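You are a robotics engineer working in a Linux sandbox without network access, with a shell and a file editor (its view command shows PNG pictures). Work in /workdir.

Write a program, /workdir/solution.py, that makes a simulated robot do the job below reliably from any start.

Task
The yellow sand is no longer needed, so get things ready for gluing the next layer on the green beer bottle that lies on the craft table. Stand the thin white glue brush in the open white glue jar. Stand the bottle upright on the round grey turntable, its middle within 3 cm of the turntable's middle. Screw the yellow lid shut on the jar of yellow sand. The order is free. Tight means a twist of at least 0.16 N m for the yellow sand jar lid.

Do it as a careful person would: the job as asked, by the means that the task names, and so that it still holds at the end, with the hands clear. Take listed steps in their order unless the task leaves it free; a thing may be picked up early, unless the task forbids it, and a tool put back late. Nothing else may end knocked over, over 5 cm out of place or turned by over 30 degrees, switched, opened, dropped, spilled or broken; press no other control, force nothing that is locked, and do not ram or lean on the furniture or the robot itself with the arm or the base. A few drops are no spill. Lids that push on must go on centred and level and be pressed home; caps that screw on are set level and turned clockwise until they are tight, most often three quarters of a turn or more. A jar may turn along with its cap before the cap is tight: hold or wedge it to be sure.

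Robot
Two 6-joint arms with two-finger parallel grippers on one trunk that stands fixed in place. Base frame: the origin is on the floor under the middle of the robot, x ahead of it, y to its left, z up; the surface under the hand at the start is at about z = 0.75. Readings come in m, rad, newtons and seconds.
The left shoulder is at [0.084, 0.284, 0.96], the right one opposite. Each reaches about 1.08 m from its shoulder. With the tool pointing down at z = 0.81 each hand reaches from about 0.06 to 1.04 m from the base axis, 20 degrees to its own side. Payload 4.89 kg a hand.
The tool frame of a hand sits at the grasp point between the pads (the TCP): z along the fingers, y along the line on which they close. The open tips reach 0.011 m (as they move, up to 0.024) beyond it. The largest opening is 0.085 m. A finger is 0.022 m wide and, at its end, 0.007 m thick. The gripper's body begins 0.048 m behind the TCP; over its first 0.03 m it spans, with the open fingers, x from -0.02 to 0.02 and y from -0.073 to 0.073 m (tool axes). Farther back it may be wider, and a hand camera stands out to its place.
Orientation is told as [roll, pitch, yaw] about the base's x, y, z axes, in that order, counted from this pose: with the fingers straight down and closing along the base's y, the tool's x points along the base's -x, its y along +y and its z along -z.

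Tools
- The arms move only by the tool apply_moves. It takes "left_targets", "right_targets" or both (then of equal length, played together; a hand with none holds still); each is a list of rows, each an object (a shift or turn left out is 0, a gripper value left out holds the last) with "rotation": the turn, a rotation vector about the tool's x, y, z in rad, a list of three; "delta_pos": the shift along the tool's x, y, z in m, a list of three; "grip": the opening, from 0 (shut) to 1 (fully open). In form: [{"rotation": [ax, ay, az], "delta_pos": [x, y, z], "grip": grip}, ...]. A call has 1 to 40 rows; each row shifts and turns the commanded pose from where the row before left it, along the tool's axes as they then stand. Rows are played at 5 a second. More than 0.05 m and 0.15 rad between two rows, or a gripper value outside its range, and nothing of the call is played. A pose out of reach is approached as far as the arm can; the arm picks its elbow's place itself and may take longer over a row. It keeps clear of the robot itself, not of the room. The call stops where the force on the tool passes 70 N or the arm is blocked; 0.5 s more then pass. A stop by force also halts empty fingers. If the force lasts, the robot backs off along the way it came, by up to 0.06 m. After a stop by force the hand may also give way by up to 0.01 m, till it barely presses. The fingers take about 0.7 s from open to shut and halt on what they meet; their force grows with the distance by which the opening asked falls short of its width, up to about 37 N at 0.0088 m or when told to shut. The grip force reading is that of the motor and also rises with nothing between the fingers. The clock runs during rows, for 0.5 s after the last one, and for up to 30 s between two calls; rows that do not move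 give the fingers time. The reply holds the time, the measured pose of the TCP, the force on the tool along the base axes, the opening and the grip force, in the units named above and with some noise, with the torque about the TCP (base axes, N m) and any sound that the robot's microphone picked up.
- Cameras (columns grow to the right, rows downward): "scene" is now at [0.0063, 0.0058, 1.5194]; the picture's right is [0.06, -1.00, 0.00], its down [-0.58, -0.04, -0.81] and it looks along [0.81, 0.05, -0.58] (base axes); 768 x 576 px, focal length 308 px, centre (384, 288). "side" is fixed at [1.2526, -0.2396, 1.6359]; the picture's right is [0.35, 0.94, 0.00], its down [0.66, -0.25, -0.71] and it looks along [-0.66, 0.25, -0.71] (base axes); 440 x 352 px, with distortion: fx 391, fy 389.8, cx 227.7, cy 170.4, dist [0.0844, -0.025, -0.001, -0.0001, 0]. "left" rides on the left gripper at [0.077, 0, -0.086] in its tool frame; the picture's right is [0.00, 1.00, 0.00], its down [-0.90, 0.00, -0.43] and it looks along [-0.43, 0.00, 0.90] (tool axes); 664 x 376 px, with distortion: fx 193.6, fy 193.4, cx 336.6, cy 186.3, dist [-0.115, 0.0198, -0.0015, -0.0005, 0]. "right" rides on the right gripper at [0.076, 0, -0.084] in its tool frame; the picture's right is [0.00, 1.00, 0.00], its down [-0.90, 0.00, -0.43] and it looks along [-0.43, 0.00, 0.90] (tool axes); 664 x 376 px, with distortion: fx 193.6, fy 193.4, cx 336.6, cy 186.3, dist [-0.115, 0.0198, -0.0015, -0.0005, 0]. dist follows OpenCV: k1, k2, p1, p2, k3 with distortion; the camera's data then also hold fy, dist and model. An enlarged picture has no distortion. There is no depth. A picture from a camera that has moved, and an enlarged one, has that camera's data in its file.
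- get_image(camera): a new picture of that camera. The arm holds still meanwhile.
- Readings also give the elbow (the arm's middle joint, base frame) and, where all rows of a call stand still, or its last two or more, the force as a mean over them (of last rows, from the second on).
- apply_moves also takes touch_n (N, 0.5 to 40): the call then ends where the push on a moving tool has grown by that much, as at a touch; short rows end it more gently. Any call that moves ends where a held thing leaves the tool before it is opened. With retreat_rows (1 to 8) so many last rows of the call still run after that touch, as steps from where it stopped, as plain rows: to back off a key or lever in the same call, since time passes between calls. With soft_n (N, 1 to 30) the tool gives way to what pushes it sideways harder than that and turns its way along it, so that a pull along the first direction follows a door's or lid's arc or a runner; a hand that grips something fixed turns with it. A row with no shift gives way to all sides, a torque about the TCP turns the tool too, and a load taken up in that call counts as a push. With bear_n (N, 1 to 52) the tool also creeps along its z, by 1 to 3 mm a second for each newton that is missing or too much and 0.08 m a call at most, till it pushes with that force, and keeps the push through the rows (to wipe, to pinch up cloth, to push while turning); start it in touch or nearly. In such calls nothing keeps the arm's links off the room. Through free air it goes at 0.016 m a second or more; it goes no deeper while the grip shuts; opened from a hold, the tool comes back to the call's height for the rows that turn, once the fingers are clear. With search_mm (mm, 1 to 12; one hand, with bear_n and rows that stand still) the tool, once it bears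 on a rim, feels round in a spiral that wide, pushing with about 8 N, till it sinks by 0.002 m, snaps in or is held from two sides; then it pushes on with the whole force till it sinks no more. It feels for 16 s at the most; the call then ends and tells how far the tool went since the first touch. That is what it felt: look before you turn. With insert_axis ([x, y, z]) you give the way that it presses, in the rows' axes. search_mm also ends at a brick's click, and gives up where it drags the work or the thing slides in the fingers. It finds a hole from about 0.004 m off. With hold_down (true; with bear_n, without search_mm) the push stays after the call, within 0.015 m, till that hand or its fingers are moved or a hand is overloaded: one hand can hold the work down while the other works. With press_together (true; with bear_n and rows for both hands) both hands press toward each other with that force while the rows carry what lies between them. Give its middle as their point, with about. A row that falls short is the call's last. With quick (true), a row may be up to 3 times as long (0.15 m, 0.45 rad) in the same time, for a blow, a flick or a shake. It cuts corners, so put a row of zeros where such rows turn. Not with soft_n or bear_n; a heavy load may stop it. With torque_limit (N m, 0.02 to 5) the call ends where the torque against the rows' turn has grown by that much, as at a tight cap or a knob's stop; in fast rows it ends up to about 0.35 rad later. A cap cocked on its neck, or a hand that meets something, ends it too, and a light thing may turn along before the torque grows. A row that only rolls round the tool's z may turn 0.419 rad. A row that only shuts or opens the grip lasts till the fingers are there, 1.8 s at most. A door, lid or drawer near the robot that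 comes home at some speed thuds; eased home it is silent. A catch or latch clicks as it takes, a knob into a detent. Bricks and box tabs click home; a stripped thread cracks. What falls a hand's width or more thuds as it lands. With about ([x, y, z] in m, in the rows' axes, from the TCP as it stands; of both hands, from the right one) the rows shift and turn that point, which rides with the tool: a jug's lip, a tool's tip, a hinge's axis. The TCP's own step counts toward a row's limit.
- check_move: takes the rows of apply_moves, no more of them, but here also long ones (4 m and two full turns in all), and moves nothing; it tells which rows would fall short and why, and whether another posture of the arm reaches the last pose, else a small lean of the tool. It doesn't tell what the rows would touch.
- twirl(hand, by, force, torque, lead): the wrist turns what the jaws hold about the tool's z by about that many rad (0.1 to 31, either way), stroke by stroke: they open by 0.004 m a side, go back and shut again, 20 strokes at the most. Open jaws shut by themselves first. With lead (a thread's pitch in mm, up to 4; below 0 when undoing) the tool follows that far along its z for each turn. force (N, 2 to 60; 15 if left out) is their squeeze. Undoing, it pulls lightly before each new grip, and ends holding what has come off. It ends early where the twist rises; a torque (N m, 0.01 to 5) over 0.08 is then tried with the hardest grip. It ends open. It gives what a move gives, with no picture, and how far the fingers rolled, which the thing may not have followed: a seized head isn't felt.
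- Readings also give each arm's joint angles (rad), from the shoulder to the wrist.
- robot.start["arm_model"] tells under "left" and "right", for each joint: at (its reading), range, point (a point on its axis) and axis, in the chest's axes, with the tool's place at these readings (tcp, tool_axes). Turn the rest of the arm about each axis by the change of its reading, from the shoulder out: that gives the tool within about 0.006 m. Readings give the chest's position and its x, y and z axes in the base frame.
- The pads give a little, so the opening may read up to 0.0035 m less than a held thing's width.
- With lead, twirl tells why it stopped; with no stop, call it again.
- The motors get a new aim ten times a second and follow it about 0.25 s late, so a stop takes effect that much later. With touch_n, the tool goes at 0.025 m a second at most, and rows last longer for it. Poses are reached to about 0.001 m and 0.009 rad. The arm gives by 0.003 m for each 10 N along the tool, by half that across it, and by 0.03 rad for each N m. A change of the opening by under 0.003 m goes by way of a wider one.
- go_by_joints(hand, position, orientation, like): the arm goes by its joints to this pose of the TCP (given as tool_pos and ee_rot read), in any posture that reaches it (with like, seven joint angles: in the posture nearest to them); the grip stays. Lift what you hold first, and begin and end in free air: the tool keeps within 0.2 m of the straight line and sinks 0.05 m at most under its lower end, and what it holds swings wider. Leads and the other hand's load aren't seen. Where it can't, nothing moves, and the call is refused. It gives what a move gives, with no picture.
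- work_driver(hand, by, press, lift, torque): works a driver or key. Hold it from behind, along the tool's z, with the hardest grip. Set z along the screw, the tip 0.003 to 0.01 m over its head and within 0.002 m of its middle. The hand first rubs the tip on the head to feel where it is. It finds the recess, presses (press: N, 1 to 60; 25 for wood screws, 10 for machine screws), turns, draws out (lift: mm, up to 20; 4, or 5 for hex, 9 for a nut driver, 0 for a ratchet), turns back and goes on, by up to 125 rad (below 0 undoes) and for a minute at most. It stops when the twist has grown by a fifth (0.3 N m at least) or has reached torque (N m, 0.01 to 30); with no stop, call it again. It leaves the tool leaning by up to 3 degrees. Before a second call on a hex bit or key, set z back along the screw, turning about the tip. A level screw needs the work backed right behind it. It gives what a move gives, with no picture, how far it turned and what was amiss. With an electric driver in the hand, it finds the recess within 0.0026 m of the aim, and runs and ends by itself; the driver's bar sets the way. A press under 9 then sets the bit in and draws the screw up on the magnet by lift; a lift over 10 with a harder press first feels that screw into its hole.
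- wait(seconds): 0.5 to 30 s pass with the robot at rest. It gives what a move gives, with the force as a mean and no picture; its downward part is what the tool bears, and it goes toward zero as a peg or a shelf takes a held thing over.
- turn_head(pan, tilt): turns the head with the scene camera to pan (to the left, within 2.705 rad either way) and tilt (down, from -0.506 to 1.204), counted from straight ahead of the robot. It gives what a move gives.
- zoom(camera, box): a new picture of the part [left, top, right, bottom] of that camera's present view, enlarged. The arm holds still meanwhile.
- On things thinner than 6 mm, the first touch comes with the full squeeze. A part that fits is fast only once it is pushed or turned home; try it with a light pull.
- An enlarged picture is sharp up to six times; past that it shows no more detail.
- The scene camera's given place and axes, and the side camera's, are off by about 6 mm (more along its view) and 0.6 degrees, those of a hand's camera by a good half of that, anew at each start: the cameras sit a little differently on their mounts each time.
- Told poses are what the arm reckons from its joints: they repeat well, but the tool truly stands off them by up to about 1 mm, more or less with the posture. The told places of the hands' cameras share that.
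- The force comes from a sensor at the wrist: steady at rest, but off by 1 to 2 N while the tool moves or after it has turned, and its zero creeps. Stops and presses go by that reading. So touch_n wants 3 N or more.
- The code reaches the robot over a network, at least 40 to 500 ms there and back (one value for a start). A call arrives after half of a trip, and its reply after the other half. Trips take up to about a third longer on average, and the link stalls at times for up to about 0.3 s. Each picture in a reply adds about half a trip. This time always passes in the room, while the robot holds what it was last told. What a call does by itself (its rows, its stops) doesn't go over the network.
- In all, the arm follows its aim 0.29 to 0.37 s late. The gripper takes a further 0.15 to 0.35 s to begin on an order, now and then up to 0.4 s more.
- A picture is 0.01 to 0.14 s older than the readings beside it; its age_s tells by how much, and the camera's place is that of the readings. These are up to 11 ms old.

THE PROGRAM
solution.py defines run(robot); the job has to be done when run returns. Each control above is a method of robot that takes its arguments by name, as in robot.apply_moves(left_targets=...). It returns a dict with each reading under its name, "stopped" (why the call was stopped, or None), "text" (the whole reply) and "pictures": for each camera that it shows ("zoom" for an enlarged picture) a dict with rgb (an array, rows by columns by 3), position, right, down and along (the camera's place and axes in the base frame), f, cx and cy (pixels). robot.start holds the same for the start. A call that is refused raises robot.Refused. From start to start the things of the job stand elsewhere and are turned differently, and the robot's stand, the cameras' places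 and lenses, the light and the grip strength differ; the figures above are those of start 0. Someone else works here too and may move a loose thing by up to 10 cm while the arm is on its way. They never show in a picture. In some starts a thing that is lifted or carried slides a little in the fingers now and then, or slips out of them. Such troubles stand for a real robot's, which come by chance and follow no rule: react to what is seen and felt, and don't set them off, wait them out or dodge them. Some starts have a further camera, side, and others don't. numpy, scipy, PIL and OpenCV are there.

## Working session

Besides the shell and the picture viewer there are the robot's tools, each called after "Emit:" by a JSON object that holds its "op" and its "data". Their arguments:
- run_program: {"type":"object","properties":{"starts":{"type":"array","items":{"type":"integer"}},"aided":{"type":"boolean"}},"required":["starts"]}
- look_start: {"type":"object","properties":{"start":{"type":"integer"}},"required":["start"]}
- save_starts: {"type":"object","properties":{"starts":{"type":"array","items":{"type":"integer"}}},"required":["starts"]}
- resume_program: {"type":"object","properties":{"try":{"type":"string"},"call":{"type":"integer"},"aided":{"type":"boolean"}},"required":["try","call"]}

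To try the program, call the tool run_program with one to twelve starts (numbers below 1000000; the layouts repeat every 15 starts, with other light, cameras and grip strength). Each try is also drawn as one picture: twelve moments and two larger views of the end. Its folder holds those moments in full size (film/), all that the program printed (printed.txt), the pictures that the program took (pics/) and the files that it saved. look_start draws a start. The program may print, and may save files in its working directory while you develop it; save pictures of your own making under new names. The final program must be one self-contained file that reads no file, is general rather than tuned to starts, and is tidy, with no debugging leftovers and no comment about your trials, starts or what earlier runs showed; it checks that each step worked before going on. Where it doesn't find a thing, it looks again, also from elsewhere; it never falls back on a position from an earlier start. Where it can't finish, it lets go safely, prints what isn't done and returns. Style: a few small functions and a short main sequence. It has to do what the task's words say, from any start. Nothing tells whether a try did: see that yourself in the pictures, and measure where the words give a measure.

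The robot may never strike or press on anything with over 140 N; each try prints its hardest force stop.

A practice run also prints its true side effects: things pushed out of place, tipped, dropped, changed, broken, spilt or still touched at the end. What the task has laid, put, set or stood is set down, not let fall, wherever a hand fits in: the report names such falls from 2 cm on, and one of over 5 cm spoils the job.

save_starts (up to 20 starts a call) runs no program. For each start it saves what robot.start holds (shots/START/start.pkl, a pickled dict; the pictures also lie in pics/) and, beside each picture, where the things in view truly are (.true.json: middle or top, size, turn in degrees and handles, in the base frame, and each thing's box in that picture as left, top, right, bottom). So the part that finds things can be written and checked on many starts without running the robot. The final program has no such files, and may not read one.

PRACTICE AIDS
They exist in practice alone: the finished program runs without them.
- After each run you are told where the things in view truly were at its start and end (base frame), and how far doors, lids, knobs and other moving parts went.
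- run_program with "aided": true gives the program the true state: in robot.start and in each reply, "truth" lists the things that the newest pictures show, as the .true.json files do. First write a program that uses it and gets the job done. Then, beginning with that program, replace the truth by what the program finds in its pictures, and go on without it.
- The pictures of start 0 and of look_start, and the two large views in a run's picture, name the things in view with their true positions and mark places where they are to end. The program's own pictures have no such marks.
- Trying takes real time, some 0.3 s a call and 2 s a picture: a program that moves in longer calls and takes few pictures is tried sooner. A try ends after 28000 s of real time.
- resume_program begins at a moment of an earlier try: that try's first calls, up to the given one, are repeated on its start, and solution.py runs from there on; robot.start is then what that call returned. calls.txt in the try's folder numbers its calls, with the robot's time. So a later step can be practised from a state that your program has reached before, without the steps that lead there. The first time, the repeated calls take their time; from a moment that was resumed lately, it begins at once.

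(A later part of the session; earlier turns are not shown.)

```bash
cd /workdir && cat dev/p_motion.py dev/p_view.py
```

```text
"""Craft table: screw the sand jar shut, stand the bottle on the turntable, stand the brush in the glue jar."""
from collections import Counter, namedtuple
from contextlib import suppress
from functools import cached_property, partial
from itertools import product

import cv2
import numpy as np
from scipy import ndimage
from scipy.spatial.transform import Rotation

UP = np.array([0.0, 0.0, 1.0])
TABLE = 0.75
AREA = np.array([[0.3, -0.9], [1.3, 0.9]])
CELL = 0.01
CELLS = [np.arange(low, high, CELL) for low, high in AREA.T]
SIDES = {"left": 1, "right": -1}
UPPER_ARM, FOREARM, WRIST_SIDE, WRIST_OUT, HAND = 0.425, 0.392, 0.134, 0.1, 0.242
FULL_OPENING = 0.085
NO_BALLS = np.zeros((0, 4))
ALL_ROUND = np.radians(np.arange(0, 360, 6))

# Each thing is round about its own z axis: cylinders (from, to, radius), counted from its foot.
SHAPES = {
    "bottle": [(0, 0.175, 0.038), (0.175, 0.21, 0.028), (0.21, 0.278, 0.019)],
    "turntable": [(0, 0.062, 0.09)],
    "sand jar": [(0, 0.084, 0.024)],
    "lid": [(0, 0.011, 0.024)],
    "glue jar": [(0, 0.093, 0.034)],
    "brush": [(0, 0.183, 0.004)],
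}


class Trouble(Exception):
    """A step did not work out."""


# ---------------------------------------------------------------- geometry

def unit(v):
    return v / np.linalg.norm(v, axis=-1, keepdims=True)


def dot(a, b):
    return (a * b).sum(-1)


def level(angle):
    """The horizontal direction with this heading."""
    return np.stack([np.cos(angle), np.sin(angle), np.zeros_like(angle)], -1)


def frame(origin, x, z):
    """Poses from their origins and their x and z axes."""
    origin, x, z = np.broadcast_arrays(origin, x, z)
    poses = np.zeros(origin.shape[:-1] + (4, 4))
    poses[..., :3, :] = np.stack([x, np.cross(z, x), z, origin], -1)
    poses[..., 3, 3] = 1
    return poses


def motion(shift=(0, 0, 0), turn=(0, 0, 0)):
    """Poses from shifts and rotation vectors."""
    axes = Rotation.from_rotvec(turn).as_matrix()
    return frame(shift, axes[..., 0], axes[..., 2])


def spun(pose, angles):
    """A pose turned about its own z axis."""
    return pose @ frame(0, level(angles), UP)


def carry(poses, points):
    """Points given in the frames of poses, in the outer frame."""
    return points @ np.swapaxes(poses[..., :3, :3], -1, -2) + poses[..., None, :3, 3]


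def turn_between(a, b):
    return Rotation.from_matrix(a[:3, :3].T @ b[:3, :3]).as_rotvec()


def straight(a, b, step=0.02, turn_step=0.08):
    """Poses on the straight way from pose a to pose b."""
    turn, shift = turn_between(a, b), b[:3, 3] - a[:3, 3]
    count = int(max(np.linalg.norm(shift) / step, np.linalg.norm(turn) / turn_step)) + 1
    share = np.arange(1, count + 1)[:, None] / count
    return motion(shift * share) @ a @ motion(turn=turn * share)


def tip_reach(opening):
    """How far the fingertips stand beyond the TCP."""
    return 0.024 - 0.013 * (opening / FULL_OPENING) ** 2.6


# ---------------------------------------------------------------- the arm's shape and reach

def arm_plane(side, places, ways):
    """For TCP places and finger directions: the arm's base, its plane's axes and its middle wrist axis."""
    base = np.array([0.06, 0.42 * SIDES[side], 0.96])
    x, y, _ = np.moveaxis(places - HAND * ways - base, -1, 0)
    out = level(np.arctan2(y, x) + SIDES[side] * np.arcsin(np.minimum(WRIST_SIDE / np.hypot(x, y), 1)))
    across = np.cross(UP, out)
    return base, out, across, unit(np.cross(ways, across))


def rolled(side, places, ways, rolls):
    """Tool poses from TCP places, finger directions and angles of the last joint."""
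    return spun(frame(places, -arm_plane(side, places, ways)[3], ways), rolls)


def roll_of(side, poses):
    axis = arm_plane(side, poses[..., :3, 3], poses[..., :3, 2])[3]
    return np.arctan2(dot(axis, poses[..., :3, 1]), -dot(axis, poses[..., :3, 0]))


def arm_balls(side, poses):
    """Centres and radii of balls that cover the arm's links, and how far the poses lie inside its reach."""
    places, ways = poses[..., :3, 3], poses[..., :3, 2]
    base, out, across, axis = arm_plane(side, places, ways)
    inward = -SIDES[side] * across
    wrist = places - HAND * ways - WRIST_OUT * axis
    end = wrist - WRIST_SIDE * inward
    span = np.linalg.norm(end - base, axis=-1)
    bend = np.arccos(np.clip((span**2 + UPPER_ARM**2 - FOREARM**2) / (2 * span * UPPER_ARM), -1, 1))
    rise = (np.arcsin((end[..., 2] - base[2]) / span) + bend)[..., None]
    elbow = base + UPPER_ARM * (np.cos(rise) * out + np.sin(rise) * UP)
    kink = np.arctan2(axis[..., 2], dot(axis, out)) - np.arctan2((end - elbow)[..., 2], dot(end - elbow, out))
    slack = np.min([3 * (span - 0.175), 8 * (UPPER_ARM + FOREARM - 0.005 - span), dot(end - base, out) - 0.11, wrist[..., 0] - 0.225,
                    0.5 * (3.13 - kink), 0.89 - abs(dot(ways, across)), dot(ways, out) + 0.62, 0.5 * (3 - abs(roll_of(side, poses)))], 0)
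    links = [(elbow + 0.15 * inward, elbow - 0.02 * inward, 0.065, 4), (elbow, end, 0.045, 9),
             (end - 0.03 * inward, wrist, 0.045, 5), (wrist - 0.03 * axis, wrist + WRIST_OUT * axis, 0.045, 4)]
    centres = np.concatenate([np.linspace(a, b, count, axis=-2) for a, b, _, count in links], -2)
    return centres, np.concatenate([[radius] * count for _, _, radius, count in links]), slack


def hand_balls(opening):
    """Balls (x, y, z, radius in the tool frame) that cover the hand's body, and balls that cover its fingers."""
    half, tip = opening / 2, tip_reach(opening)
    body = [(0, 0, -0.075, 0.027), (0.083, 0, -0.098, 0.024), (-0.043, 0, -0.11, 0.024)]
    body += [(0, 0, -z, 0.043) for z in np.arange(0.115, 0.28, 0.04)]
    knuckles = (half + 0.012, tip - 0.05), (0.035 + half / 2, -0.06), (0.05, -0.085)
    body += [(0, sign * y, z, 0.017) for sign in (-1, 1) for y, z in knuckles]
    fingers = [(x, sign * (half + 0.004), tip - z, 0.006) for x, sign, z in product((-0.006, 0.006), (-1, 1), (0.005, 0.02, 0.035))]
    return np.array(body), np.array(fingers)


def free_space(heights):
    """A grid of distances from what stands on the area's cells, up to these heights."""
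    return ndimage.distance_transform_edt(TABLE + np.arange(0, 0.5, CELL) >= heights[..., None]) * CELL - CELL / 2


class Room:
    """The free space over the table: a grid of distances from the clutter, and cylinders (foot, axis, length, radius)."""

    def __init__(self, free, cylinders=()):
        self.free, self.cylinders = free, list(cylinders)

    def plus(self, cylinders):
        return Room(self.free, self.cylinders + cylinders)

    def gap(self, points):
        """Distances from points to the nearest thing, the table top aside."""
        cells = (points - [*AREA[0], TABLE]) / CELL
        gap = ndimage.map_coordinates(self.free, np.moveaxis(cells, -1, 0), order=1, mode="nearest")
        for foot, axis, length, radius in self.cylinders:
            along = (points - foot) @ axis
            aside = np.sqrt(abs(dot(points - foot, points - foot) - along**2))
            gap = np.minimum(gap, np.hypot(np.maximum(aside - radius, 0), along - along.clip(0, length)))
        return gap

    def clearance(self, side, paths, opening, load=NO_BALLS):
        """The least distance of arm, hand and load from things, or from the limits of the reach, along each path."""
        centres, radii, slack = arm_balls(side, paths)
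        least = np.minimum((self.gap(centres) - radii).min(-1), slack)
        body, fingers = hand_balls(opening)
        for balls, keep_off_table in ((body, True), (np.vstack([fingers, load]), False)):
            centres = carry(paths, balls[:, :3])
            gaps = self.gap(centres) - balls[:, 3]
            if keep_off_table:
                gaps = np.minimum(gaps, 2 * (centres[..., 2] - balls[:, 3] - TABLE))
            least = np.minimum(least, gaps.min(-1))
        return least.min(-1)


def sweep(side, a, b):
    """Poses from a to b that turn the last joint the way its range allows."""
    roll_a, roll_b = roll_of(side, a), roll_of(side, b)
    bend = np.arccos(np.clip(a[:3, 2] @ b[:3, 2], -1, 1))
    count = int(max(np.linalg.norm(b[:3, 3] - a[:3, 3]) / 0.02, (abs(roll_b - roll_a) + bend) / 0.07)) + 1
    share = np.arange(1, count + 1) / count
    between = a + (b - a) * share[:, None, None]
    return rolled(side, between[:, :3, 3], unit(between[:, :3, 2]), roll_a + (roll_b - roll_a) * share)


def raised(side, pose, height, pull):
    """The pose lifted to a height and drawn toward the shoulder by a share of that lift."""
    lift = height - pose[2, 3]
    return motion(lift * (UP - pull * arm_plane(side, pose[:3, 3], pose[:3, 2])[1])) @ pose


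def best_route(room, side, a, b, opening, load=NO_BALLS):
    """The lowest roomy way from pose a up, over and down to pose b, as (clearance, poses)."""
    routes = []
    for lift, pull in product((0.0, 0.04, 0.08, 0.13, 0.19, 0.26), (0.0, 0.5, 1.2)):
        over_a, over_b = (raised(side, pose, max(a[2, 3], b[2, 3]) + lift, pull) for pose in (a, b))
        legs = straight(a, over_a), sweep(side, over_a, over_b), straight(over_b, b)
        gaps = [room.clearance(side, leg, opening, load) for leg in legs]
        merit = min(*gaps, 0.04) + 0.5 * min(gaps[1], 0.06) - 0.02 * lift - 0.001 * pull
        routes.append((merit, min(gaps), np.concatenate(legs)))
    return max(routes, key=lambda route: route[0])[1:]


# ---------------------------------------------------------------- moving a hand

class Arm:
    """One arm: its commanded pose, its readings and the mount error of its camera."""

    def __init__(self, robot, side):
        self.robot, self.side = robot, side
        self.reply = robot.start
        self.aim = self.measured()
        self.rest = rolled(side, np.array([0.52, 0.66 * SIDES[side], 1.2]), -UP, 0)
        self.mount = np.eye(4)

    def read(self, name):
        return np.array(self.reply[f"{self.side}_{name}"])

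    @property
    def opening(self):
        return float(self.read("width"))

    @property
    def parked(self):
        return abs(self.rest - self.aim).max() < 0.02

    def measured(self):
        turn = Rotation.from_euler("xyz", self.read("ee_rot")).as_matrix()
        return frame(self.read("tool_pos"), -turn[:, 0], -turn[:, 2])

    def play(self, rows, **options):
        """Play rows; tells why they were cut short, or None."""
        self.reply = self.robot.apply_moves(**{f"{self.side}_targets": rows}, **options)
        return self.reply["stopped"] or next((key for key in self.reply if "out of reach" in key), None)

    def follow(self, poses, **options):
        """Go through poses; tells why the hand stopped on the way, or None."""
        poses = np.concatenate([straight(a, b, 0.048, 0.145) for a, b in zip([self.aim, *poses], poses)])
        for first in range(0, len(poses), 40):
            rows = []
            for pose in poses[first:first + 40]:
                shift = self.aim[:3, :3].T @ (pose[:3, 3] - self.aim[:3, 3])
                rows.append({"rotation": turn_between(self.aim, pose).tolist(), "delta_pos": shift.tolist()})
                self.aim = pose
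            stop = self.play(rows, **options)
            if stop:
                self.aim = self.measured()
                return stop
            self.aim = frame(self.read("tool_pos"), self.aim[:3, 0], self.aim[:3, 2])
        return None

    def run(self, poses, **options):
        stop = self.follow(poses, **options)
        if stop:
            raise Trouble(f"the {self.side} hand was stopped ({stop})")

    def go(self, pose, step=0.015, **options):
        self.run(straight(self.aim, pose, step), **options)

    def feel(self, pose, force=4.0, step=0.002):
        """Go slowly toward a pose; True if something was touched on the way."""
        return bool(self.follow(straight(self.aim, pose, step), touch_n=force))

    def grip(self, opening):
        """Set the opening; gives the width at which the fingers came to rest."""
        self.play([{"grip": opening / FULL_OPENING}])
        return self.opening

    def twirl(self, **options):
        """Turn what the fingers hold; tells why that ended early."""
        self.reply = self.robot.twirl(hand=self.side, **options)
        self.aim = self.measured()
        return self.reply["stopped"] or ""

    def travel(self, room, pose, load=NO_BALLS):
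        """Go to a pose by a way that keeps clear of the things on the table."""
        least, poses = best_route(room, self.side, self.aim, pose, self.opening, load)
        if least < min(0, room.clearance(self.side, self.aim[None], self.opening, load)) - 0.005:
            raise Trouble(f"no clear way for the {self.side} hand")
        self.run(poses if len(load) else np.concatenate([poses[1:-1:2], poses[-1:]]))

    def park(self, room):
        if not self.parked:
            self.travel(room, self.rest)

    def look(self, close=False):
        if close:
            return View(self.robot.zoom(camera=self.side, box=[167, 80, 507, 272])["pictures"]["zoom"], self.mount)
        return View(self.robot.get_image(camera=self.side)["pictures"][self.side], self.mount)

    def look_round(self, course):
        """Views from a round flight over this arm's half of the table, on course 0, 1 or 2."""
        self.grip(FULL_OPENING)
        self.mount, views = np.eye(4), []
        for angle in (np.arange(12) + 0.5 + course / 3) * np.pi / 6:
            place = [0.69 - 0.025 * course - 0.14 * np.sin(angle), SIDES[self.side] * (0.3 + 0.22 * np.cos(angle)), 1.16]
            self.run(straight(self.aim, motion(place, (0, np.pi, 0)), 0.04, 0.12))
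            views.append(self.look())
        self.mount = mount_error(views, self.measured())
        for view in views:
            view.pose = view.pose @ self.mount
        return views


# ---------------------------------------------------------------- pictures

def ramp(values, low, high):
    return np.clip((values - low) / (high - low), 0, 1)


def grid_of(reach, cell):
    """The x and y of the cells that lie within a reach (or one for x and one for y) of the origin."""
    return np.meshgrid(*(np.arange(-half, half + 1) * cell for half in np.rint(np.ones(2) * reach / cell)))


class View:
    """A picture without distortion, with its camera's lens and pose (x to the right, y down, z ahead)."""

    def __init__(self, picture, mount=np.eye(4)):
        f, centre = picture["f"], (picture["cx"] - 0.5, picture["cy"] - 0.5)
        self.lens = np.array([[f, 0, centre[0]], [0, picture.get("fy", f), centre[1]], [0, 0, 1]])
        self.rgb = cv2.undistort(picture["rgb"], self.lens, np.array(picture.get("dist", [0.0] * 5))).astype(np.float32)
        self.pose = frame(picture["position"], unit(picture["right"]), unit(picture["along"])) @ mount

    @cached_property
    def tints(self):
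        """How far each pixel is of the colours that tell things from the wooden table, from 0 to 1."""
        red, green, blue = np.moveaxis(np.log(self.rgb + 8), -1, 0)
        warm, sunny = red - green, green - blue
        light = self.rgb[..., 0] / np.percentile(self.rgb[..., 0], 80)
        wood = min(np.median(np.append(sunny[(light > 0.85) & (sunny > 0.25)], 0.5)), 0.5)
        yellow = ramp(sunny / wood, 1.2, 1.84) * ramp(warm, -0.15, -0.05) * ramp(warm, 0.55, 0.4)
        pale = ramp(abs(warm) + abs(sunny), 0.75, 0.25) * ramp(light, 0.25, 0.4)
        return {"yellow": yellow, "bright yellow": yellow * ramp(light, 0.6, 0.8), "pale": pale, "white": pale * ramp(light, 0.55, 0.8),
                "green": ramp(sunny - 2 * warm, 0.35, 0.8) * ramp(sunny, 0.1, 0.35), "dark": ramp(light, 1.2, 0)}

    def project(self, points):
        rays = carry(self.lens @ np.linalg.inv(self.pose)[:3], points)
        return rays[..., :2] / rays[..., 2:]

    def flat(self, image, plane, reach, cell):
        """An image of this view, drawn on a grid in a pose's x-y plane; NaN where it isn't seen."""
        x, y = grid_of(reach, cell)
        cells = [[cell, 0, x.min()], [0, cell, y.min()], [0, 0, 0], [0, 0, 1]]
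        return cv2.warpPerspective(image, self.lens @ (np.linalg.inv(self.pose) @ plane @ cells)[:3], x.shape[::-1],
                                   flags=cv2.INTER_LINEAR | cv2.WARP_INVERSE_MAP, borderValue=(np.nan,) * 4)


def settle(view, image, pose, edges, freedoms):
    """Move a pose by its freedoms (rows of shift and turn) till its edges best part bright from dark in an image of the view."""
    steps = np.array(list(product(range(-4, 5), repeat=len(freedoms))))
    for share in (1, 0.5, 0.25, 0.1, 0.04):
        points, ways = edges(carry(np.linalg.inv(pose), view.pose[:3, 3])[0])
        poses = pose @ motion(*np.hsplit(share * steps @ freedoms, 2))
        pixels = (view.project(carry(poses, points + sign * max(0.003 * share, 0.0008) * ways)) for sign in (-1, 1))
        inner, outer = (ndimage.map_coordinates(image, part.T[::-1], order=1, cval=np.nan) for part in pixels)
        contrast = np.nan_to_num(inner - outer).mean(0) - 0.002 * share * abs(steps).sum(1)
        pose = poses[np.argmax(contrast)]
    return contrast.max(), pose


def cylinder_edges(low, high, radius, eye):
    """Points on a cylinder's outline as an eye sees it, and the ways outward."""
    heading, half = np.arctan2(eye[1], eye[0]), np.arccos(min(radius / np.hypot(*eye[:2]), 1))
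    ring, near = level(heading + ALL_ROUND), np.cos(ALL_ROUND) > np.cos(half)
    parts = [(z, way, sign) for z, sign in ((low, -1), (high, 1)) for way in ring[near != (sign * (eye[2] - z) > 0)]]
    parts += [(z, level(heading + side * half), 0) for z in np.arange(low, high, radius / 10) for side in (-1, 1)]
    return np.array([(radius * way + z * UP, unit(way + sign * UP)) for z, way, sign in parts]).swapaxes(0, 1)


def finger_edges(_eye):
    """Points (tool frame) on the outline of the open fingers as the hand's camera sees it, and the ways outward."""
    half, tip = FULL_OPENING / 2, tip_reach(FULL_OPENING)
    edges = [((-0.007, half, tip), (0.007, half, tip), (0, 0, 1)),
             ((0.01, half + 0.002, tip - 0.001), (0.01, half + 0.005, tip - 0.001), (0, 0, 1)),
             ((-0.011, half, -0.022), (-0.011, half, 0.006), (-1, 0, 0)),
             ((0.011, half + 0.007, 0.002), (0.011, half + 0.007, 0.007), (0, 1, 0))]
    points = np.concatenate([np.linspace(a, b, 8) * (1, sign, 1) for a, b, _ in edges for sign in (-1, 1)])
    return points, np.repeat([np.multiply(way, (1, sign, 1)) for *_, way in edges for sign in (-1, 1)], 8, 0)


def mount_error(views, tool):
    """A hand camera's shift on its mount, from where the dark fingers show in views of which the last is at this tool pose."""
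    darkness = -np.max([view.rgb.max(-1) for view in views], 0)
    seen = settle(views[-1], darkness, tool, finger_edges, 0.003 * np.eye(6)[:3])[1]
    return motion((tool - seen)[:3, 3] @ views[-1].pose[:3, :3])


def stereo(a, b, reach=0.56, cell=0.0025):
    """Points on the edges that two views from the same height show."""
    eye, step = a.pose[:3, 3], b.pose[:3, 3] - a.pose[:3, 3]
    plane = frame([eye[0] + 0.05, eye[1], TABLE], unit(step * [1, 1, 0]), UP)
    logs = [view.flat(np.log(view.rgb + 40), plane, reach, cell) for view in (a, b)]
    images = [np.nan_to_num(120 * (log - 3.6)).astype(np.uint8) for log in logs]
    matcher = cv2.StereoSGBM_create(-48, 128, 5, P1=200, P2=1200, disp12MaxDiff=1, preFilterCap=31, uniquenessRatio=15,
                                    speckleWindowSize=20, speckleRange=1)
    shifts = matcher.compute(*(np.pad(image, ((0, 0), (80, 48), (0, 0))) for image in images))[:, 80:-48] / 16 * cell
    edges = abs(cv2.Sobel(cv2.GaussianBlur(logs[0], (0, 0), 0.8), -1, 1, 0, scale=1 / 8)).max(-1) > 0.018
    x, y, shifts = (values[edges & (shifts > 0)] for values in (*grid_of(reach, cell), shifts))
    points = carry(plane, np.stack([x, y, 0 * x], -1))
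    return points + (eye - points) * (shifts / (shifts + np.linalg.norm(step)))[:, None]


def height_map(pairs):
    """The height of what stands on each cell of the area, where at least three pairs of views agree on it."""
    levels = TABLE + np.arange(0, 0.36, CELL)
    bins = [np.append(axis, axis[-1] + CELL) - CELL / 2 for axis in (*CELLS, levels)]
    votes = sum(ndimage.maximum_filter1d(np.histogramdd(stereo(*pair), bins)[0] >= 2, 3).astype(int) for pair in pairs)
    return ((votes >= 3) * levels).max(-1)
```

```bash
cd /workdir && cat dev/p_find.py dev/p_plan.py
```

```text
# ---------------------------------------------------------------- finding things

def disc(radius, hole=0):
    return lambda x, y: (hole <= np.hypot(x, y)) & (np.hypot(x, y) < radius)


def bars(*parts):
    """The outline of cylinders (from, to, radius) that lie along x."""
    return lambda x, y: np.any([(low < x) & (x < high) & (abs(y) < radius) for low, high, radius in parts], 0)


def lying(name):
    """A lying thing's pose, in a frame on the table under its middle."""
    return frame([-SHAPES[name][-1][1] / 2, 0, SHAPES[name][0][2]], UP, np.array([1, 0, 0]))


BOTTLE = bars((-0.13, 0.04, 0.032), (0.04, 0.07, 0.022), (0.07, 0.135, 0.013))
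Seen = namedtuple("Seen", "state pose")
# How a thing looks in one of its states: its half size, the least fit that tells it from afar and from close by,
# marks (a tint that fills an outline at some height) and its pose in the marks' frame.
Look = namedtuple("Look", "thing size far near marks pose", defaults=[np.eye(4)])
LOOKS = {
    "turntable": Look("turntable", 0.09, 0.35, 0.15, [("pale", 0.062, disc(0.09))]),
    "glue jar": Look("glue jar", 0.034, 0.2, 0.13, [
        ("pale", 0.093, disc(0.028)), ("white", 0.093, disc(0.028, 0.022)), ("pale", 0.072, disc(0.034)), ("pale", 0.005, disc(0.034))]),
    "open jar": Look("sand jar", 0.024, 0.07, 0.25, [("pale", 0.078, disc(0.0215, 0.0185)), ("yellow", 0.022, disc(0.02))]),
    "capped jar": Look("sand jar", 0.024, 0.18, 0.4, [("bright yellow", 0.078, disc(0.024))]),
    "lid": Look("lid", 0.024, 0.24, 0.4, [("bright yellow", 0.006, disc(0.024))]),
    "lying bottle": Look("bottle", 0.14, 0.32, 0.22, [("green", 0.037, BOTTLE)], lying("bottle")),
    "standing bottle": Look("bottle", 0.034, 0.15, 0, [("green", z, disc(0.032)) for z in (0.14, 0.08, 0.2)], motion(0.062 * UP)),
    "lying brush": Look("brush", 0.095, 0.18, 0.3, [
        ("white", 0.004, bars((-0.05, 0.0865, 0.0035))), ("dark", 0.004, bars((-0.073, -0.05, 0.0035)))], lying("brush")),
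}
HELD_BOTTLE = Look("bottle", 0.14, 0.18, 0, [("green", 0, BOTTLE)])
HANDLE = Look("brush", 0.03, 0.32, 0, [("white", 0, bars((-0.03, 0.03, 0.0025)))])

# The tint and cylinder by whose outline a thing is measured, and the ways in which it may be off (shift and turn).
OUTLINES = {"lid": ("yellow", (0, 0.0085, 0.0237)), "bottle": ("green", (0.008, 0.17, 0.0327))}
ADRIFT = 0.002 * np.eye(6)[:3]
ROLLING = np.array([(0, 0.003, 0, 0, 0, 0), (0, 0, 0.006, 0, 0, 0), (0, 0.001, 0, 0.012, 0, 0)])


def edge_filter(outline, size, cell, heading):
    """Weights that compare what lies just inside an outline with what lies just outside."""
    width = max(1.5 * cell, 0.0015)
    x, y = grid_of(size + 3 * width, cell / 3)
    inside = outline(x * np.cos(heading) + y * np.sin(heading), y * np.cos(heading) - x * np.sin(heading))
    inside = cv2.blur(inside.astype(np.float32), (3, 3))[len(x) // 2 % 3::3, len(x) // 2 % 3::3]
    weights = inside - cv2.GaussianBlur(inside, (0, 0), width / cell)
    return weights / weights.clip(0).sum()


def match(views, look, plane, reach, cell, headings):
    """How well, from 0 to 1, and in which frame the views best show a look's marks on a part of a plane."""
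    border = round((look.size + 0.005) / cell) + 5
    x, y = grid_of(reach + border * cell, cell)
    points = carry(plane, np.stack([x, y, 0 * x], -1))
    nearness = np.array([np.linalg.norm(points - view.pose[:3, 3], axis=-1) ** -3 for view in views], np.float32)
    layers = []
    for tint, height, _ in look.marks:
        flats = nearness * [view.flat(view.tints[tint], plane @ motion(height * UP), reach + border * cell, cell) for view in views]
        layers.append(np.nansum(flats, 0) / np.maximum((np.isfinite(flats) * nearness).sum(0), nearness.sum(0) / 5))
    inner, matches = np.s_[border:-border, border:-border], []
    for heading in headings:
        fits = [cv2.filter2D(layer, -1, edge_filter(mark[2], look.size, cell, heading)) for layer, mark in zip(layers, look.marks)]
        fit = np.prod(np.clip(fits, 0, 1), 0)[inner] ** (1 / len(fits))
        best = np.argmax(fit)
        matches.append((fit.flat[best], plane @ frame([x[inner].flat[best], y[inner].flat[best], 0], level(heading), UP)))
    return max(matches, key=lambda found: found[0])


def find(views, look, plane, reach, coarse, fine):
    """How well and at which pose the views show a look: all its marks on a coarse grid, then the first on a fine one."""
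    lies = look.pose[2, 2] == 0
    fit, plane = match(views, look, plane, reach, coarse, ALL_ROUND if lies else [0.0])
    headings = np.radians(np.arange(-4, 4.1, 0.5)) if lies else [0.0]
    return fit, match(views, look._replace(marks=look.marks[:1]), plane, 2 * coarse, fine, headings)[1] @ look.pose


def find_things(views):
    """The state and pose of each thing that views of the whole table show."""
    table, reach = motion([*AREA.mean(0), TABLE]), np.array([0.4, 0.75])
    found = {state: find(views, look, table, reach, 0.004, 0.0015) for state, look in LOOKS.items()}
    return {LOOKS[state].thing: Seen(state, pose)
            for state, (fit, pose) in sorted(found.items(), key=lambda item: item[1][0]) if fit > LOOKS[state].far}


def find_near(view, seen):
    """The pose at which one view shows a thing near where it was seen before."""
    look = LOOKS[seen.state]
    fit, pose = find([view], look, seen.pose @ np.linalg.inv(look.pose), 0.12, 0.002, 0.0004)
    if fit < look.near:
        raise Trouble(f"the {look.thing} is no longer where it was")
    return pose


def measure(view, name, guesses, freedoms):
    """The pose near one of some guesses at which a thing's outline best fits a view."""
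    tint, cylinder = OUTLINES[name]
    fits = [settle(view, view.tints[tint], guess, partial(cylinder_edges, *cylinder), freedoms) for guess in guesses]
    fit, pose = max(fits, key=lambda found: found[0])
    if fit < 0.2:
        raise Trouble(f"the {name} does not show where it should")
    return pose


def match_upright(view, look, middle, reach, cell, step):
    """How well and in which frame a view shows a look that stands about upright at a point."""
    plane = frame(middle, UP, unit((view.pose[:3, 3] - middle) * [1, 1, 0]))
    return match([view], look, plane, np.array(reach), cell, np.radians(np.arange(-24, 25, step)))


def bottle_lean(view, tool):
    """By what angle a bottle that is held about upright leans about the fingers' closing line; 0 if the view doesn't tell."""
    fit, found = match_upright(view, HELD_BOTTLE, tool[:3, 3], (0.06, 0.04), 0.002, 1)
    normal = unit(np.cross(found[:3, 0], found[:3, 3] - view.pose[:3, 3]))
    sideways = normal @ np.cross(tool[:3, 1], UP)
    return np.arctan(-normal[2] / sideways) if fit > HELD_BOTTLE.far and abs(sideways) > 0.3 else 0


def handle_shows(views, jar):
    """Whether the clearest views show the brush's handle rising from a jar."""
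    fits = [match_upright(view, HANDLE, jar[:3, 3] + 0.14 * UP, (0.004, 0.036), 0.0015, 3)[0] for view in views]
    return np.mean(sorted(fits)[-5:]) > HANDLE.far


# ---------------------------------------------------------------- planning a grasp

def hold(slope, flip, point, edge, width):
    """A tool pose in a thing's frame. The fingers slope toward its foot, flip 1 puts the camera on the foot's side,
    and one end (edge 1 or -1) or the middle (0) of the fingertips' end edge lies at a point (x, z) of the thing."""
    way, upward = np.array([-np.cos(slope), 0, -np.sin(slope)]), np.array([-np.sin(slope), 0, np.cos(slope)])
    return frame([point[0], 0, point[1]] - 0.011 * edge * upward - tip_reach(width) * way, -flip * upward, way)


STEEP = (1.37, 1.22, 1.07, 0.92, 0.77)
HOLDS = {
    "bottle": [hold(slope, flip, (-0.013, 0.118), 0, 0.076) for flip in (1, -1) for slope in (0.3, 0.15, 0.45)],
    "lid": [hold(slope, -1, (0.003, 0.0015), -1, 0.047) for slope in STEEP],
    "sand jar": [hold(slope, -1, (0.003, 0.054), -1, 0.047) for slope in STEEP],
    "brush": [hold(slope, 1, (-0.003, 0.13), 1, 0.007) for slope in (0.7, 0.5, 0.3)],
}
STEADYING = hold(0.12, 1, (-0.012, 0.028), 0, 0.047)
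SCREWING = hold(np.pi / 2, 1, (0, 0.0745), 0, 0.047)
OPENINGS = {"bottle": FULL_OPENING, "lid": 0.062, "sand jar": 0.065, "brush": 0.03}
WIDTHS = {"bottle": 0.076, "lid": 0.047, "sand jar": 0.047, "brush": 0.0065}
DROPS = {"bottle": 0.05, "lid": 0.04, "sand jar": 0.04, "brush": 0.12}
SIGHTS = {"lid": (0.06, 0), "brush": (0.02, 0.5)}


def way_out(poses, distance=0.08):
    """The paths on which open fingers leave a thing: upward, or a shorter way backward where they lie flat."""
    closing = poses[..., :3, 1]
    ways = np.where(poses[..., 2:3, 2] < -0.66, unit(UP - closing * closing[..., 2:]), -0.65 * poses[..., :3, 2])
    return motion(ways[..., None, :] * np.linspace(0, distance, 5)[:, None]) @ poses[..., None, :, :]


def load_of(name, grasp):
    """Balls in the tool frame that cover a thing which is held in this way."""
    balls = np.array([(0, 0, z, radius) for low, high, radius in SHAPES[name]
                      for z in np.arange(low + min(radius, (high - low) / 2), high, 0.02)])
    return np.c_[carry(np.linalg.inv(grasp), balls[:, :3]), balls[:, 3]]


def roomiest(gaps, poses):
    """The pose that, like its neighbours, has the most room, as (clearance, pose)."""
    best = np.argmax(np.minimum(gaps, 0.04) + 0.2 * ndimage.gaussian_filter1d(gaps.clip(-0.05, 0.08), 2, mode="nearest"))
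    return gaps[best], poses[best]


def sightings(room, side, name, grasp, ends):
    """For tool poses that set a thing down: raised poses from which the hand's camera sees that place, and their clearances."""
    back, pitch = SIGHTS[name]
    shifts = np.outer(DROPS[name] + np.arange(0, 0.11, 0.02), UP) - back * unit(ends[..., None, :3, 2] * [1, 1, 0])
    poses = motion(shifts) @ ends[..., None, :, :] @ motion(turn=(0, pitch, 0))
    return poses, room.clearance(side, poses[..., None, :, :], WIDTHS[name], load_of(name, grasp))


def best_hold(room, side, name, pose, grasp, bringing=False):
    """The roomiest tool pose with which a hold takes a thing from a pose or brings it there, as (clearance, tool pose)."""
    upright = abs(pose[2, 2]) > 0.7
    spins = ALL_ROUND if upright else np.linspace(-0.4, 0.4, 9) if name == "bottle" else np.zeros(1)
    poses = spun(pose, spins) @ grasp
    gaps = room.clearance(side, way_out(poses), OPENINGS[name]) - 0.01 * abs(spins) * (not upright)
    if bringing:
        way_down = motion(np.outer(np.linspace(0, DROPS[name], 5), UP)) @ poses[:, None]
        gaps = np.minimum(gaps, room.clearance(side, way_down, WIDTHS[name]))
    if bringing and upright and name in SIGHTS:
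        gaps = np.minimum(gaps, sightings(room, side, name, grasp, poses)[1].max(-1))
    return roomiest(gaps, poses)


def plan_transfer(room, goal_room, name, pose, goal):
    """The arm, hold and tool pose with which a thing is best taken for its goal."""
    plans = []
    for side, (rank, grasp) in product(SIDES, enumerate(HOLDS[name])):
        gap_a, start = best_hold(room, side, name, pose, grasp)
        gap_b, end = best_hold(goal_room, side, name, goal, grasp, bringing=True)
        merit = min(gap_a, gap_b, 0.03) + 0.1 * (min(gap_a, 0.05) + min(gap_b, 0.05)) - 0.0025 * rank
        plans.append((merit, min(gap_a, gap_b), side, grasp, start, end))
    for _, gap, side, grasp, start, end in sorted(plans, key=lambda plan: -plan[0]):
        lifted, over = motion(0.04 * UP) @ start, motion(DROPS[name] * UP) @ end
        if gap > 0 and best_route(goal_room, side, lifted, over, OPENINGS[name], load_of(name, grasp))[0] > 0:
            return side, grasp, start
    raise Trouble(f"no arm can take the {name} to its place")


def arm_cylinders(side, poses, opening):
    """Cylinders that cover an arm's wrist and hand at some poses."""
    centres, radii, _ = arm_balls(side, poses)
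    hand = np.vstack(hand_balls(opening))
    centres = np.concatenate([centres[:, -12:], carry(poses, hand[:, :3])], 1).reshape(-1, 3)
    radii = np.tile(np.concatenate([radii[-12:], hand[:, 3]]), len(poses))
    return [(centre - 0.7 * radius * UP, UP, 1.4 * radius, radius) for centre, radius in zip(centres, radii)]
```

```bash
cd /workdir && cat dev/p_world.py dev/p_steps.py
```

```text
# ---------------------------------------------------------------- what is known of the table

Held = namedtuple("Held", "name arm grasp home")
# What each thing is to be put on or in, and how high over that one's foot.
GOALS = {"bottle": ("turntable", 0.062), "lid": ("sand jar", 0.073), "brush": ("glue jar", 0.006), "sand jar": ("sand jar", 0)}


def apart(name, a, b):
    """How far the ends of a thing move from one pose to another."""
    return np.linalg.norm(carry(a - b, np.outer([0, SHAPES[name][-1][1]], UP)), axis=1).max()


class World:
    """The arms, the things of the job as last seen, what is held, and the free space between all other things."""

    def __init__(self, robot):
        self.robot, self.arms = robot, {side: Arm(robot, side) for side in SIDES}
        self.things, self.views, self.head = {}, [], None
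        self.free = free_space(np.full([len(axis) for axis in CELLS], TABLE + 0.25))
        self.held, self.misses = None, 0

    def state(self, name):
        return self.things[name].state if name in self.things else None

    def pose(self, name):
        if name not in self.things:
            raise Trouble(f"the {name} is not to be seen")
        return self.things[name].pose

    def goal(self, name):
        base, height = GOALS[name]
        return motion(self.pose(base)[:3, 3] + height * UP)

    def move(self, name, pose):
        """Note a thing's new pose; gives how far that is from the old one."""
        distance = apart(name, pose, self.pose(name))
        self.things[name] = self.things[name]._replace(pose=pose)
        return distance

    def room(self, *ignored):
        return Room(self.free, [(pose[:3, 3] + low * pose[:3, 2], pose[:3, 2], high - low, radius)
                                for name, (_, pose) in self.things.items() if name not in ignored for low, high, radius in SHAPES[name]])

    def goal_room(self, name):
        return self.room(name, GOALS[name][0])

    def other(self, arm):
        return next(other for other in self.arms.values() if other is not arm)

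    def use(self, side):
        """An arm, with the other one out of its way."""
        arm = self.arms[side]
        self.other(arm).park(self.room().plus(arm_cylinders(side, arm.aim[None], arm.opening)))
        return arm

    def head_view(self):
        self.robot.turn_head(pan=0, tilt=0.8)
        return View(self.robot.get_image(camera="scene")["pictures"]["scene"])

    def survey(self):
        """Look the whole table over, from other places after each miss, and leave the hands clear of it."""
        rounds = [self.use(side).look_round(self.misses % 3) for side in SIDES]
        self.use("left")
        self.views, self.head = sum(rounds, []), self.head_view()
        self.things = find_things(self.views)
        heights = height_map([pair for views in rounds for pair in zip(views, views[1:] + views[:1])])
        tops = np.dstack([*np.meshgrid(*CELLS, indexing="ij"), heights])
        known = Room(np.ones((1, 1, 1)), self.room().cylinders)
        explained = np.min([known.gap(tops - depth * UP) for depth in (0.01, 0.035, 0.06)], 0) < 0.016
        self.free = free_space(np.where(explained | (heights < TABLE + 0.025), 0, heights))

    def inspect(self, view, name):
        """Find a thing again in a hand's close view; gives how far it has moved."""
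        pose = find_near(view, self.things[name])
        if name == "bottle":
            pose = measure(view, name, (pose, self.pose(name)), ROLLING if self.state(name) == "lying bottle" else ADRIFT[:2])
        return self.move(name, pose)

    def track(self, view, name):
        """Follow a thing as it moves in the head's view, unless it is hidden there; gives how far it has moved."""
        try:
            shift = (find_near(view, self.things[name]) - find_near(self.head, self.things[name]))[:3, 3]
        except Trouble:
            return 0
        self.head = view
        return self.move(name, motion(shift) @ self.pose(name))

    def inspect_lid(self, view):
        """Measure how the held lid sits in the fingers now."""
        name, arm, grasp, _ = self.held
        pose = measure(view, name, [arm.measured() @ np.linalg.inv(grasp)], ADRIFT)
        self.held = self.held._replace(grasp=np.linalg.inv(pose) @ arm.measured())

    def inspect_lean(self, view):
        """Measure how the held bottle has turned between the pads; gives that angle."""
        lean = bottle_lean(view, self.held.arm.aim)
        self.held = self.held._replace(grasp=self.held.grasp @ motion(turn=(0, -lean, 0)))
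        return abs(lean)


# ---------------------------------------------------------------- taking, bringing and setting down

def holds(arm, name):
    return abs(arm.opening - WIDTHS[name]) < 0.004


def check_hold(arm, name):
    if not holds(arm, name):
        raise Trouble(f"the {name} is not in the {arm.side} hand")


def close_on(arm, name):
    """Close the fingers just far enough for their full force, so that they don't knock a thing that slips out."""
    arm.grip(max(WIDTHS[name] - 0.012, 0))
    check_hold(arm, name)


def approach(world, name):
    """Bring an open hand near a thing, following it if it has been moved; gives the arm, its hold and its tool pose."""
    for _ in range(4):
        seen = world.pose(name)
        side, grasp, start = plan_transfer(world.room(name), world.goal_room(name), name, seen, world.goal(name))
        arm = world.use(side)
        arm.grip(OPENINGS[name])
        arm.travel(world.room(), way_out(start)[-1])
        if world.inspect(arm.look(close=name in ("lid", "sand jar")), name) < 0.012:
            return arm, grasp, world.pose(name) @ np.linalg.inv(seen) @ start
    raise Trouble(f"the {name} does not stay in one place")


def take(world, name):
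    """Grasp a thing in a way that suits its goal and lift it a little; gives the arm that holds it."""
    arm, grasp, start = approach(world, name)
    arm.go(way_out(start, 0.06)[-1], touch_n=10)
    if arm.feel(start, 6, 0.005) and np.linalg.norm((arm.aim - start)[:3, 3]) > 0.003:
        raise Trouble(f"the fingers met something on their way to the {name}")
    close_on(arm, name)
    world.held = Held(name, arm, grasp, start @ np.linalg.inv(grasp))
    arm.go(motion(0.04 * UP) @ arm.aim, 0.01)
    check_hold(arm, name)
    return arm


def release_pose(world):
    """The tool pose that sets the held thing at its goal."""
    name, arm, grasp, _ = world.held
    gap, end = best_hold(world.goal_room(name), arm.side, name, world.goal(name), grasp, bringing=True)
    if gap < 0:
        raise Trouble(f"there is no room to set the {name} down")
    return end


def carry_to(world, pose):
    name, arm, grasp, _ = world.held
    arm.travel(world.room(name), pose, load_of(name, grasp))
    check_hold(arm, name)


def carry_over(world, pose):
    carry_to(world, motion(DROPS[world.held.name] * UP) @ pose)


def sight_goal(world):
    """Carry the held thing to where the hand's camera sees what it is meant for, and find that again; gives the view."""
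    name, arm, grasp, _ = world.held
    for _ in range(4):
        poses, gaps = sightings(world.room(name), arm.side, name, grasp, release_pose(world))
        carry_to(world, poses[np.argmax(gaps.clip(-1, 0.02))])
        view = arm.look(close=name == "lid")
        if world.inspect(view, GOALS[name][0]) < 0.012:
            return view
    raise Trouble(f"the {GOALS[name][0]} does not stay in one place")


def let_go(world):
    name, arm, grasp, _ = world.held
    world.held = None
    world.move(name, arm.aim @ np.linalg.inv(grasp))
    arm.grip(OPENINGS[name])
    arm.go(way_out(arm.aim)[-1])


def set_down(world, end):
    """Bring the held thing over a tool pose, lower it till it stands and let it go."""
    name, arm, _, _ = world.held
    carry_over(world, end)
    touched = arm.feel(motion(0.012 * UP) @ end, 4, 0.005) or arm.feel(motion(-0.02 * UP) @ end, 4, 0.002)
    if not touched or arm.aim[2, 3] > end[2, 3] + 0.035:
        raise Trouble(f"the {name} does not come to stand at its place")
    let_go(world)


def recover(world):
    """After a failed step: free the hands, and put what is still held back where it was taken from."""
    held = world.held if world.held and holds(world.held.arm, world.held.name) else None
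    for arm in world.arms.values():
        if not arm.parked and not (held and held.arm is arm):
            arm.grip(min(arm.opening + 0.02, FULL_OPENING))
            arm.follow(way_out(arm.aim))
    if held:
        with suppress(Trouble):
            world.use(held.arm.side).follow([motion(DROPS[held.name] / 2 * UP) @ held.arm.aim])
            carry_over(world, held.home @ held.grasp)
        held.arm.feel(motion((TABLE - held.arm.aim[2, 3]) * UP) @ held.arm.aim, 4, 0.003)
        with suppress(Trouble):
            let_go(world)
    world.held = None
    world.misses += 1


# ---------------------------------------------------------------- the sand jar

def lid_sinks(world, seat):
    """Press the held lid gently onto the jar; True if it has sunk over the neck instead of stopping on the rim."""
    arm = world.held.arm
    carry_over(world, seat)
    arm.go(motion(0.009 * UP) @ seat)
    touched = arm.feel(motion(-0.006 * UP) @ seat, 3.5, 0.0005)
    world.inspect_lid(arm.look(close=True))
    heights = (arm.aim - seat)[2, 3], (arm.aim @ np.linalg.inv(world.held.grasp) - world.goal("lid"))[2, 3]
    LOG("press", touched, np.array(heights) * 1000)
    return touched and min(heights) < 0.0022


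def put_lid_on(world):
    """Set the lid on the jar's neck, trying a fine grid of spots; the camera judges least well along the fingers."""
    arm, home = take(world, "lid"), world.held.home
    for along, across in sorted(product(range(-2, 3), (-1, 0, 1)), key=lambda spot: np.hypot(spot[0] - 0.1, 2 * spot[1])):
        world.inspect_lid(sight_goal(world))
        end = release_pose(world)
        ahead = end[:3, 2] * [1, 1, 0]
        seat = motion(0.0025 * ahead + 0.0012 * (along * unit(ahead) + across * end[:3, 1])) @ end
        if lid_sinks(world, seat):
            let_go(world)
            del world.things["lid"]
            world.things["sand jar"] = Seen("capped jar", world.pose("sand jar"))
            return
        # If the jar is not seen again, it hangs from the lid and belongs back here.
        world.held = world.held._replace(home=seat @ np.linalg.inv(world.held.grasp))
        arm.go(motion(DROPS["lid"] * UP) @ seat)
    world.held = world.held._replace(home=home)
    raise Trouble("the lid does not go onto the jar")


def hand_over(world, pose, grasp):
    """Take the held jar over with the other hand, at this tool pose."""
    giver, taker = world.held.arm, world.other(world.held.arm)
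    taker.grip(0.07)
    taker.travel(world.room().plus(arm_cylinders(giver.side, giver.aim[None], giver.opening)), way_out(pose)[-1])
    taker.go(pose, touch_n=8)
    close_on(taker, "sand jar")
    world.held = world.held._replace(arm=taker, grasp=grasp)
    giver.grip(0.07)
    giver.go(way_out(giver.aim)[-1])


def tighten(arm, room, lid, pose):
    """Turn a lid whose jar is held fast, from this tool pose, till it is tight."""
    arm.travel(room, way_out(pose, 0.03)[-1])
    arm.go(motion((measure(arm.look(close=True), "lid", [lid], ADRIFT) - lid)[:3, 3]) @ pose, touch_n=8)
    tight = any("rose to the torque" in arm.twirl(by=1.2, force=30, torque=0.22, lead=3.6) for _ in range(10))
    arm.grip(0.07)
    arm.go(way_out(arm.aim, 0.04)[-1])
    if not tight:
        raise Trouble("the lid has not come tight")


def screw_lid(world):
    """Lift the jar clear of the clutter, where one hand can hold it while the other turns the lid, and put it back."""
    arm = take(world, "sand jar")
    helper, room, (_, _, grasp, home) = world.other(arm), world.room("sand jar"), world.held
    place = motion([0.62, 0.1 * SIDES[arm.side], 1.06])
    turning = rolled(arm.side, (place @ SCREWING)[:3, 3], -UP, np.linspace(-2.7, 2.7, 10))
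    poses = spun(place, ALL_ROUND) @ STEADYING
    steady = roomiest(room.plus(arm_cylinders(arm.side, turning, 0.062)).clearance(helper.side, way_out(poses), 0.07), poses)[1]
    beside = room.plus(arm_cylinders(helper.side, way_out(steady)[::2], 0.07))
    offer = best_hold(beside, arm.side, "sand jar", place, grasp)[1]
    carry_to(world, offer)
    world.move("sand jar", place)
    hand_over(world, steady, STEADYING)
    try:
        tighten(arm, beside, motion(GOALS["lid"][1] * UP) @ place, turning[0])
    finally:
        hand_over(world, offer, grasp)
    world.use(arm.side)
    set_down(world, home @ grasp)


def shut_jar(world):
    if world.state("sand jar") == "open jar":
        put_lid_on(world)
    screw_lid(world)


def jar_is_shut(world):
    return world.state("sand jar") == "capped jar"


# ---------------------------------------------------------------- the bottle and the brush

def stand_bottle(world):
    take(world, "bottle")
    for _ in range(3):
        carry_over(world, release_pose(world))
        view = world.head_view()
        moved, lean = world.track(view, "turntable"), world.inspect_lean(view)
        if moved < 0.012 and lean < 0.04:
            break
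    set_down(world, release_pose(world))


def bottle_stands(world):
    return (world.state("bottle") == "standing bottle" and "turntable" in world.things
            and apart("bottle", world.pose("bottle"), world.goal("bottle")) < 0.022)


def stand_brush(world):
    take(world, "brush")
    sight_goal(world)
    set_down(world, release_pose(world))


def brush_stands(world):
    return "glue jar" in world.things and handle_shows(world.views, world.pose("glue jar"))


# ---------------------------------------------------------------- the job

Step = namedtuple("Step", "task do shows")
STEPS = [Step("screw the yellow lid shut on the sand jar", shut_jar, jar_is_shut),
         Step("stand the bottle on the middle of the turntable", stand_bottle, bottle_stands),
         Step("stand the brush in the glue jar", stand_brush, brush_stands)]
TRIES = 4


def run(robot):
    world, tries, carried_out, undone = World(robot), Counter(), set(), STEPS
    for _ in range(len(STEPS) * TRIES + 3):
        try:
            world.survey()
            undone = [step for step in STEPS if not (step in carried_out and step.shows(world))]
            step = next((step for step in undone if tries[step] < TRIES), None)
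            if step is None:
                break
            tries[step] += 1
            step.do(world)
            carried_out.add(step)
        except (Trouble, robot.Refused) as trouble:
            print(f"Trouble: {trouble}")
            recover(world)
    print("\n".join(f"Not done: {step.task}" for step in undone) or "The job is done.")
```

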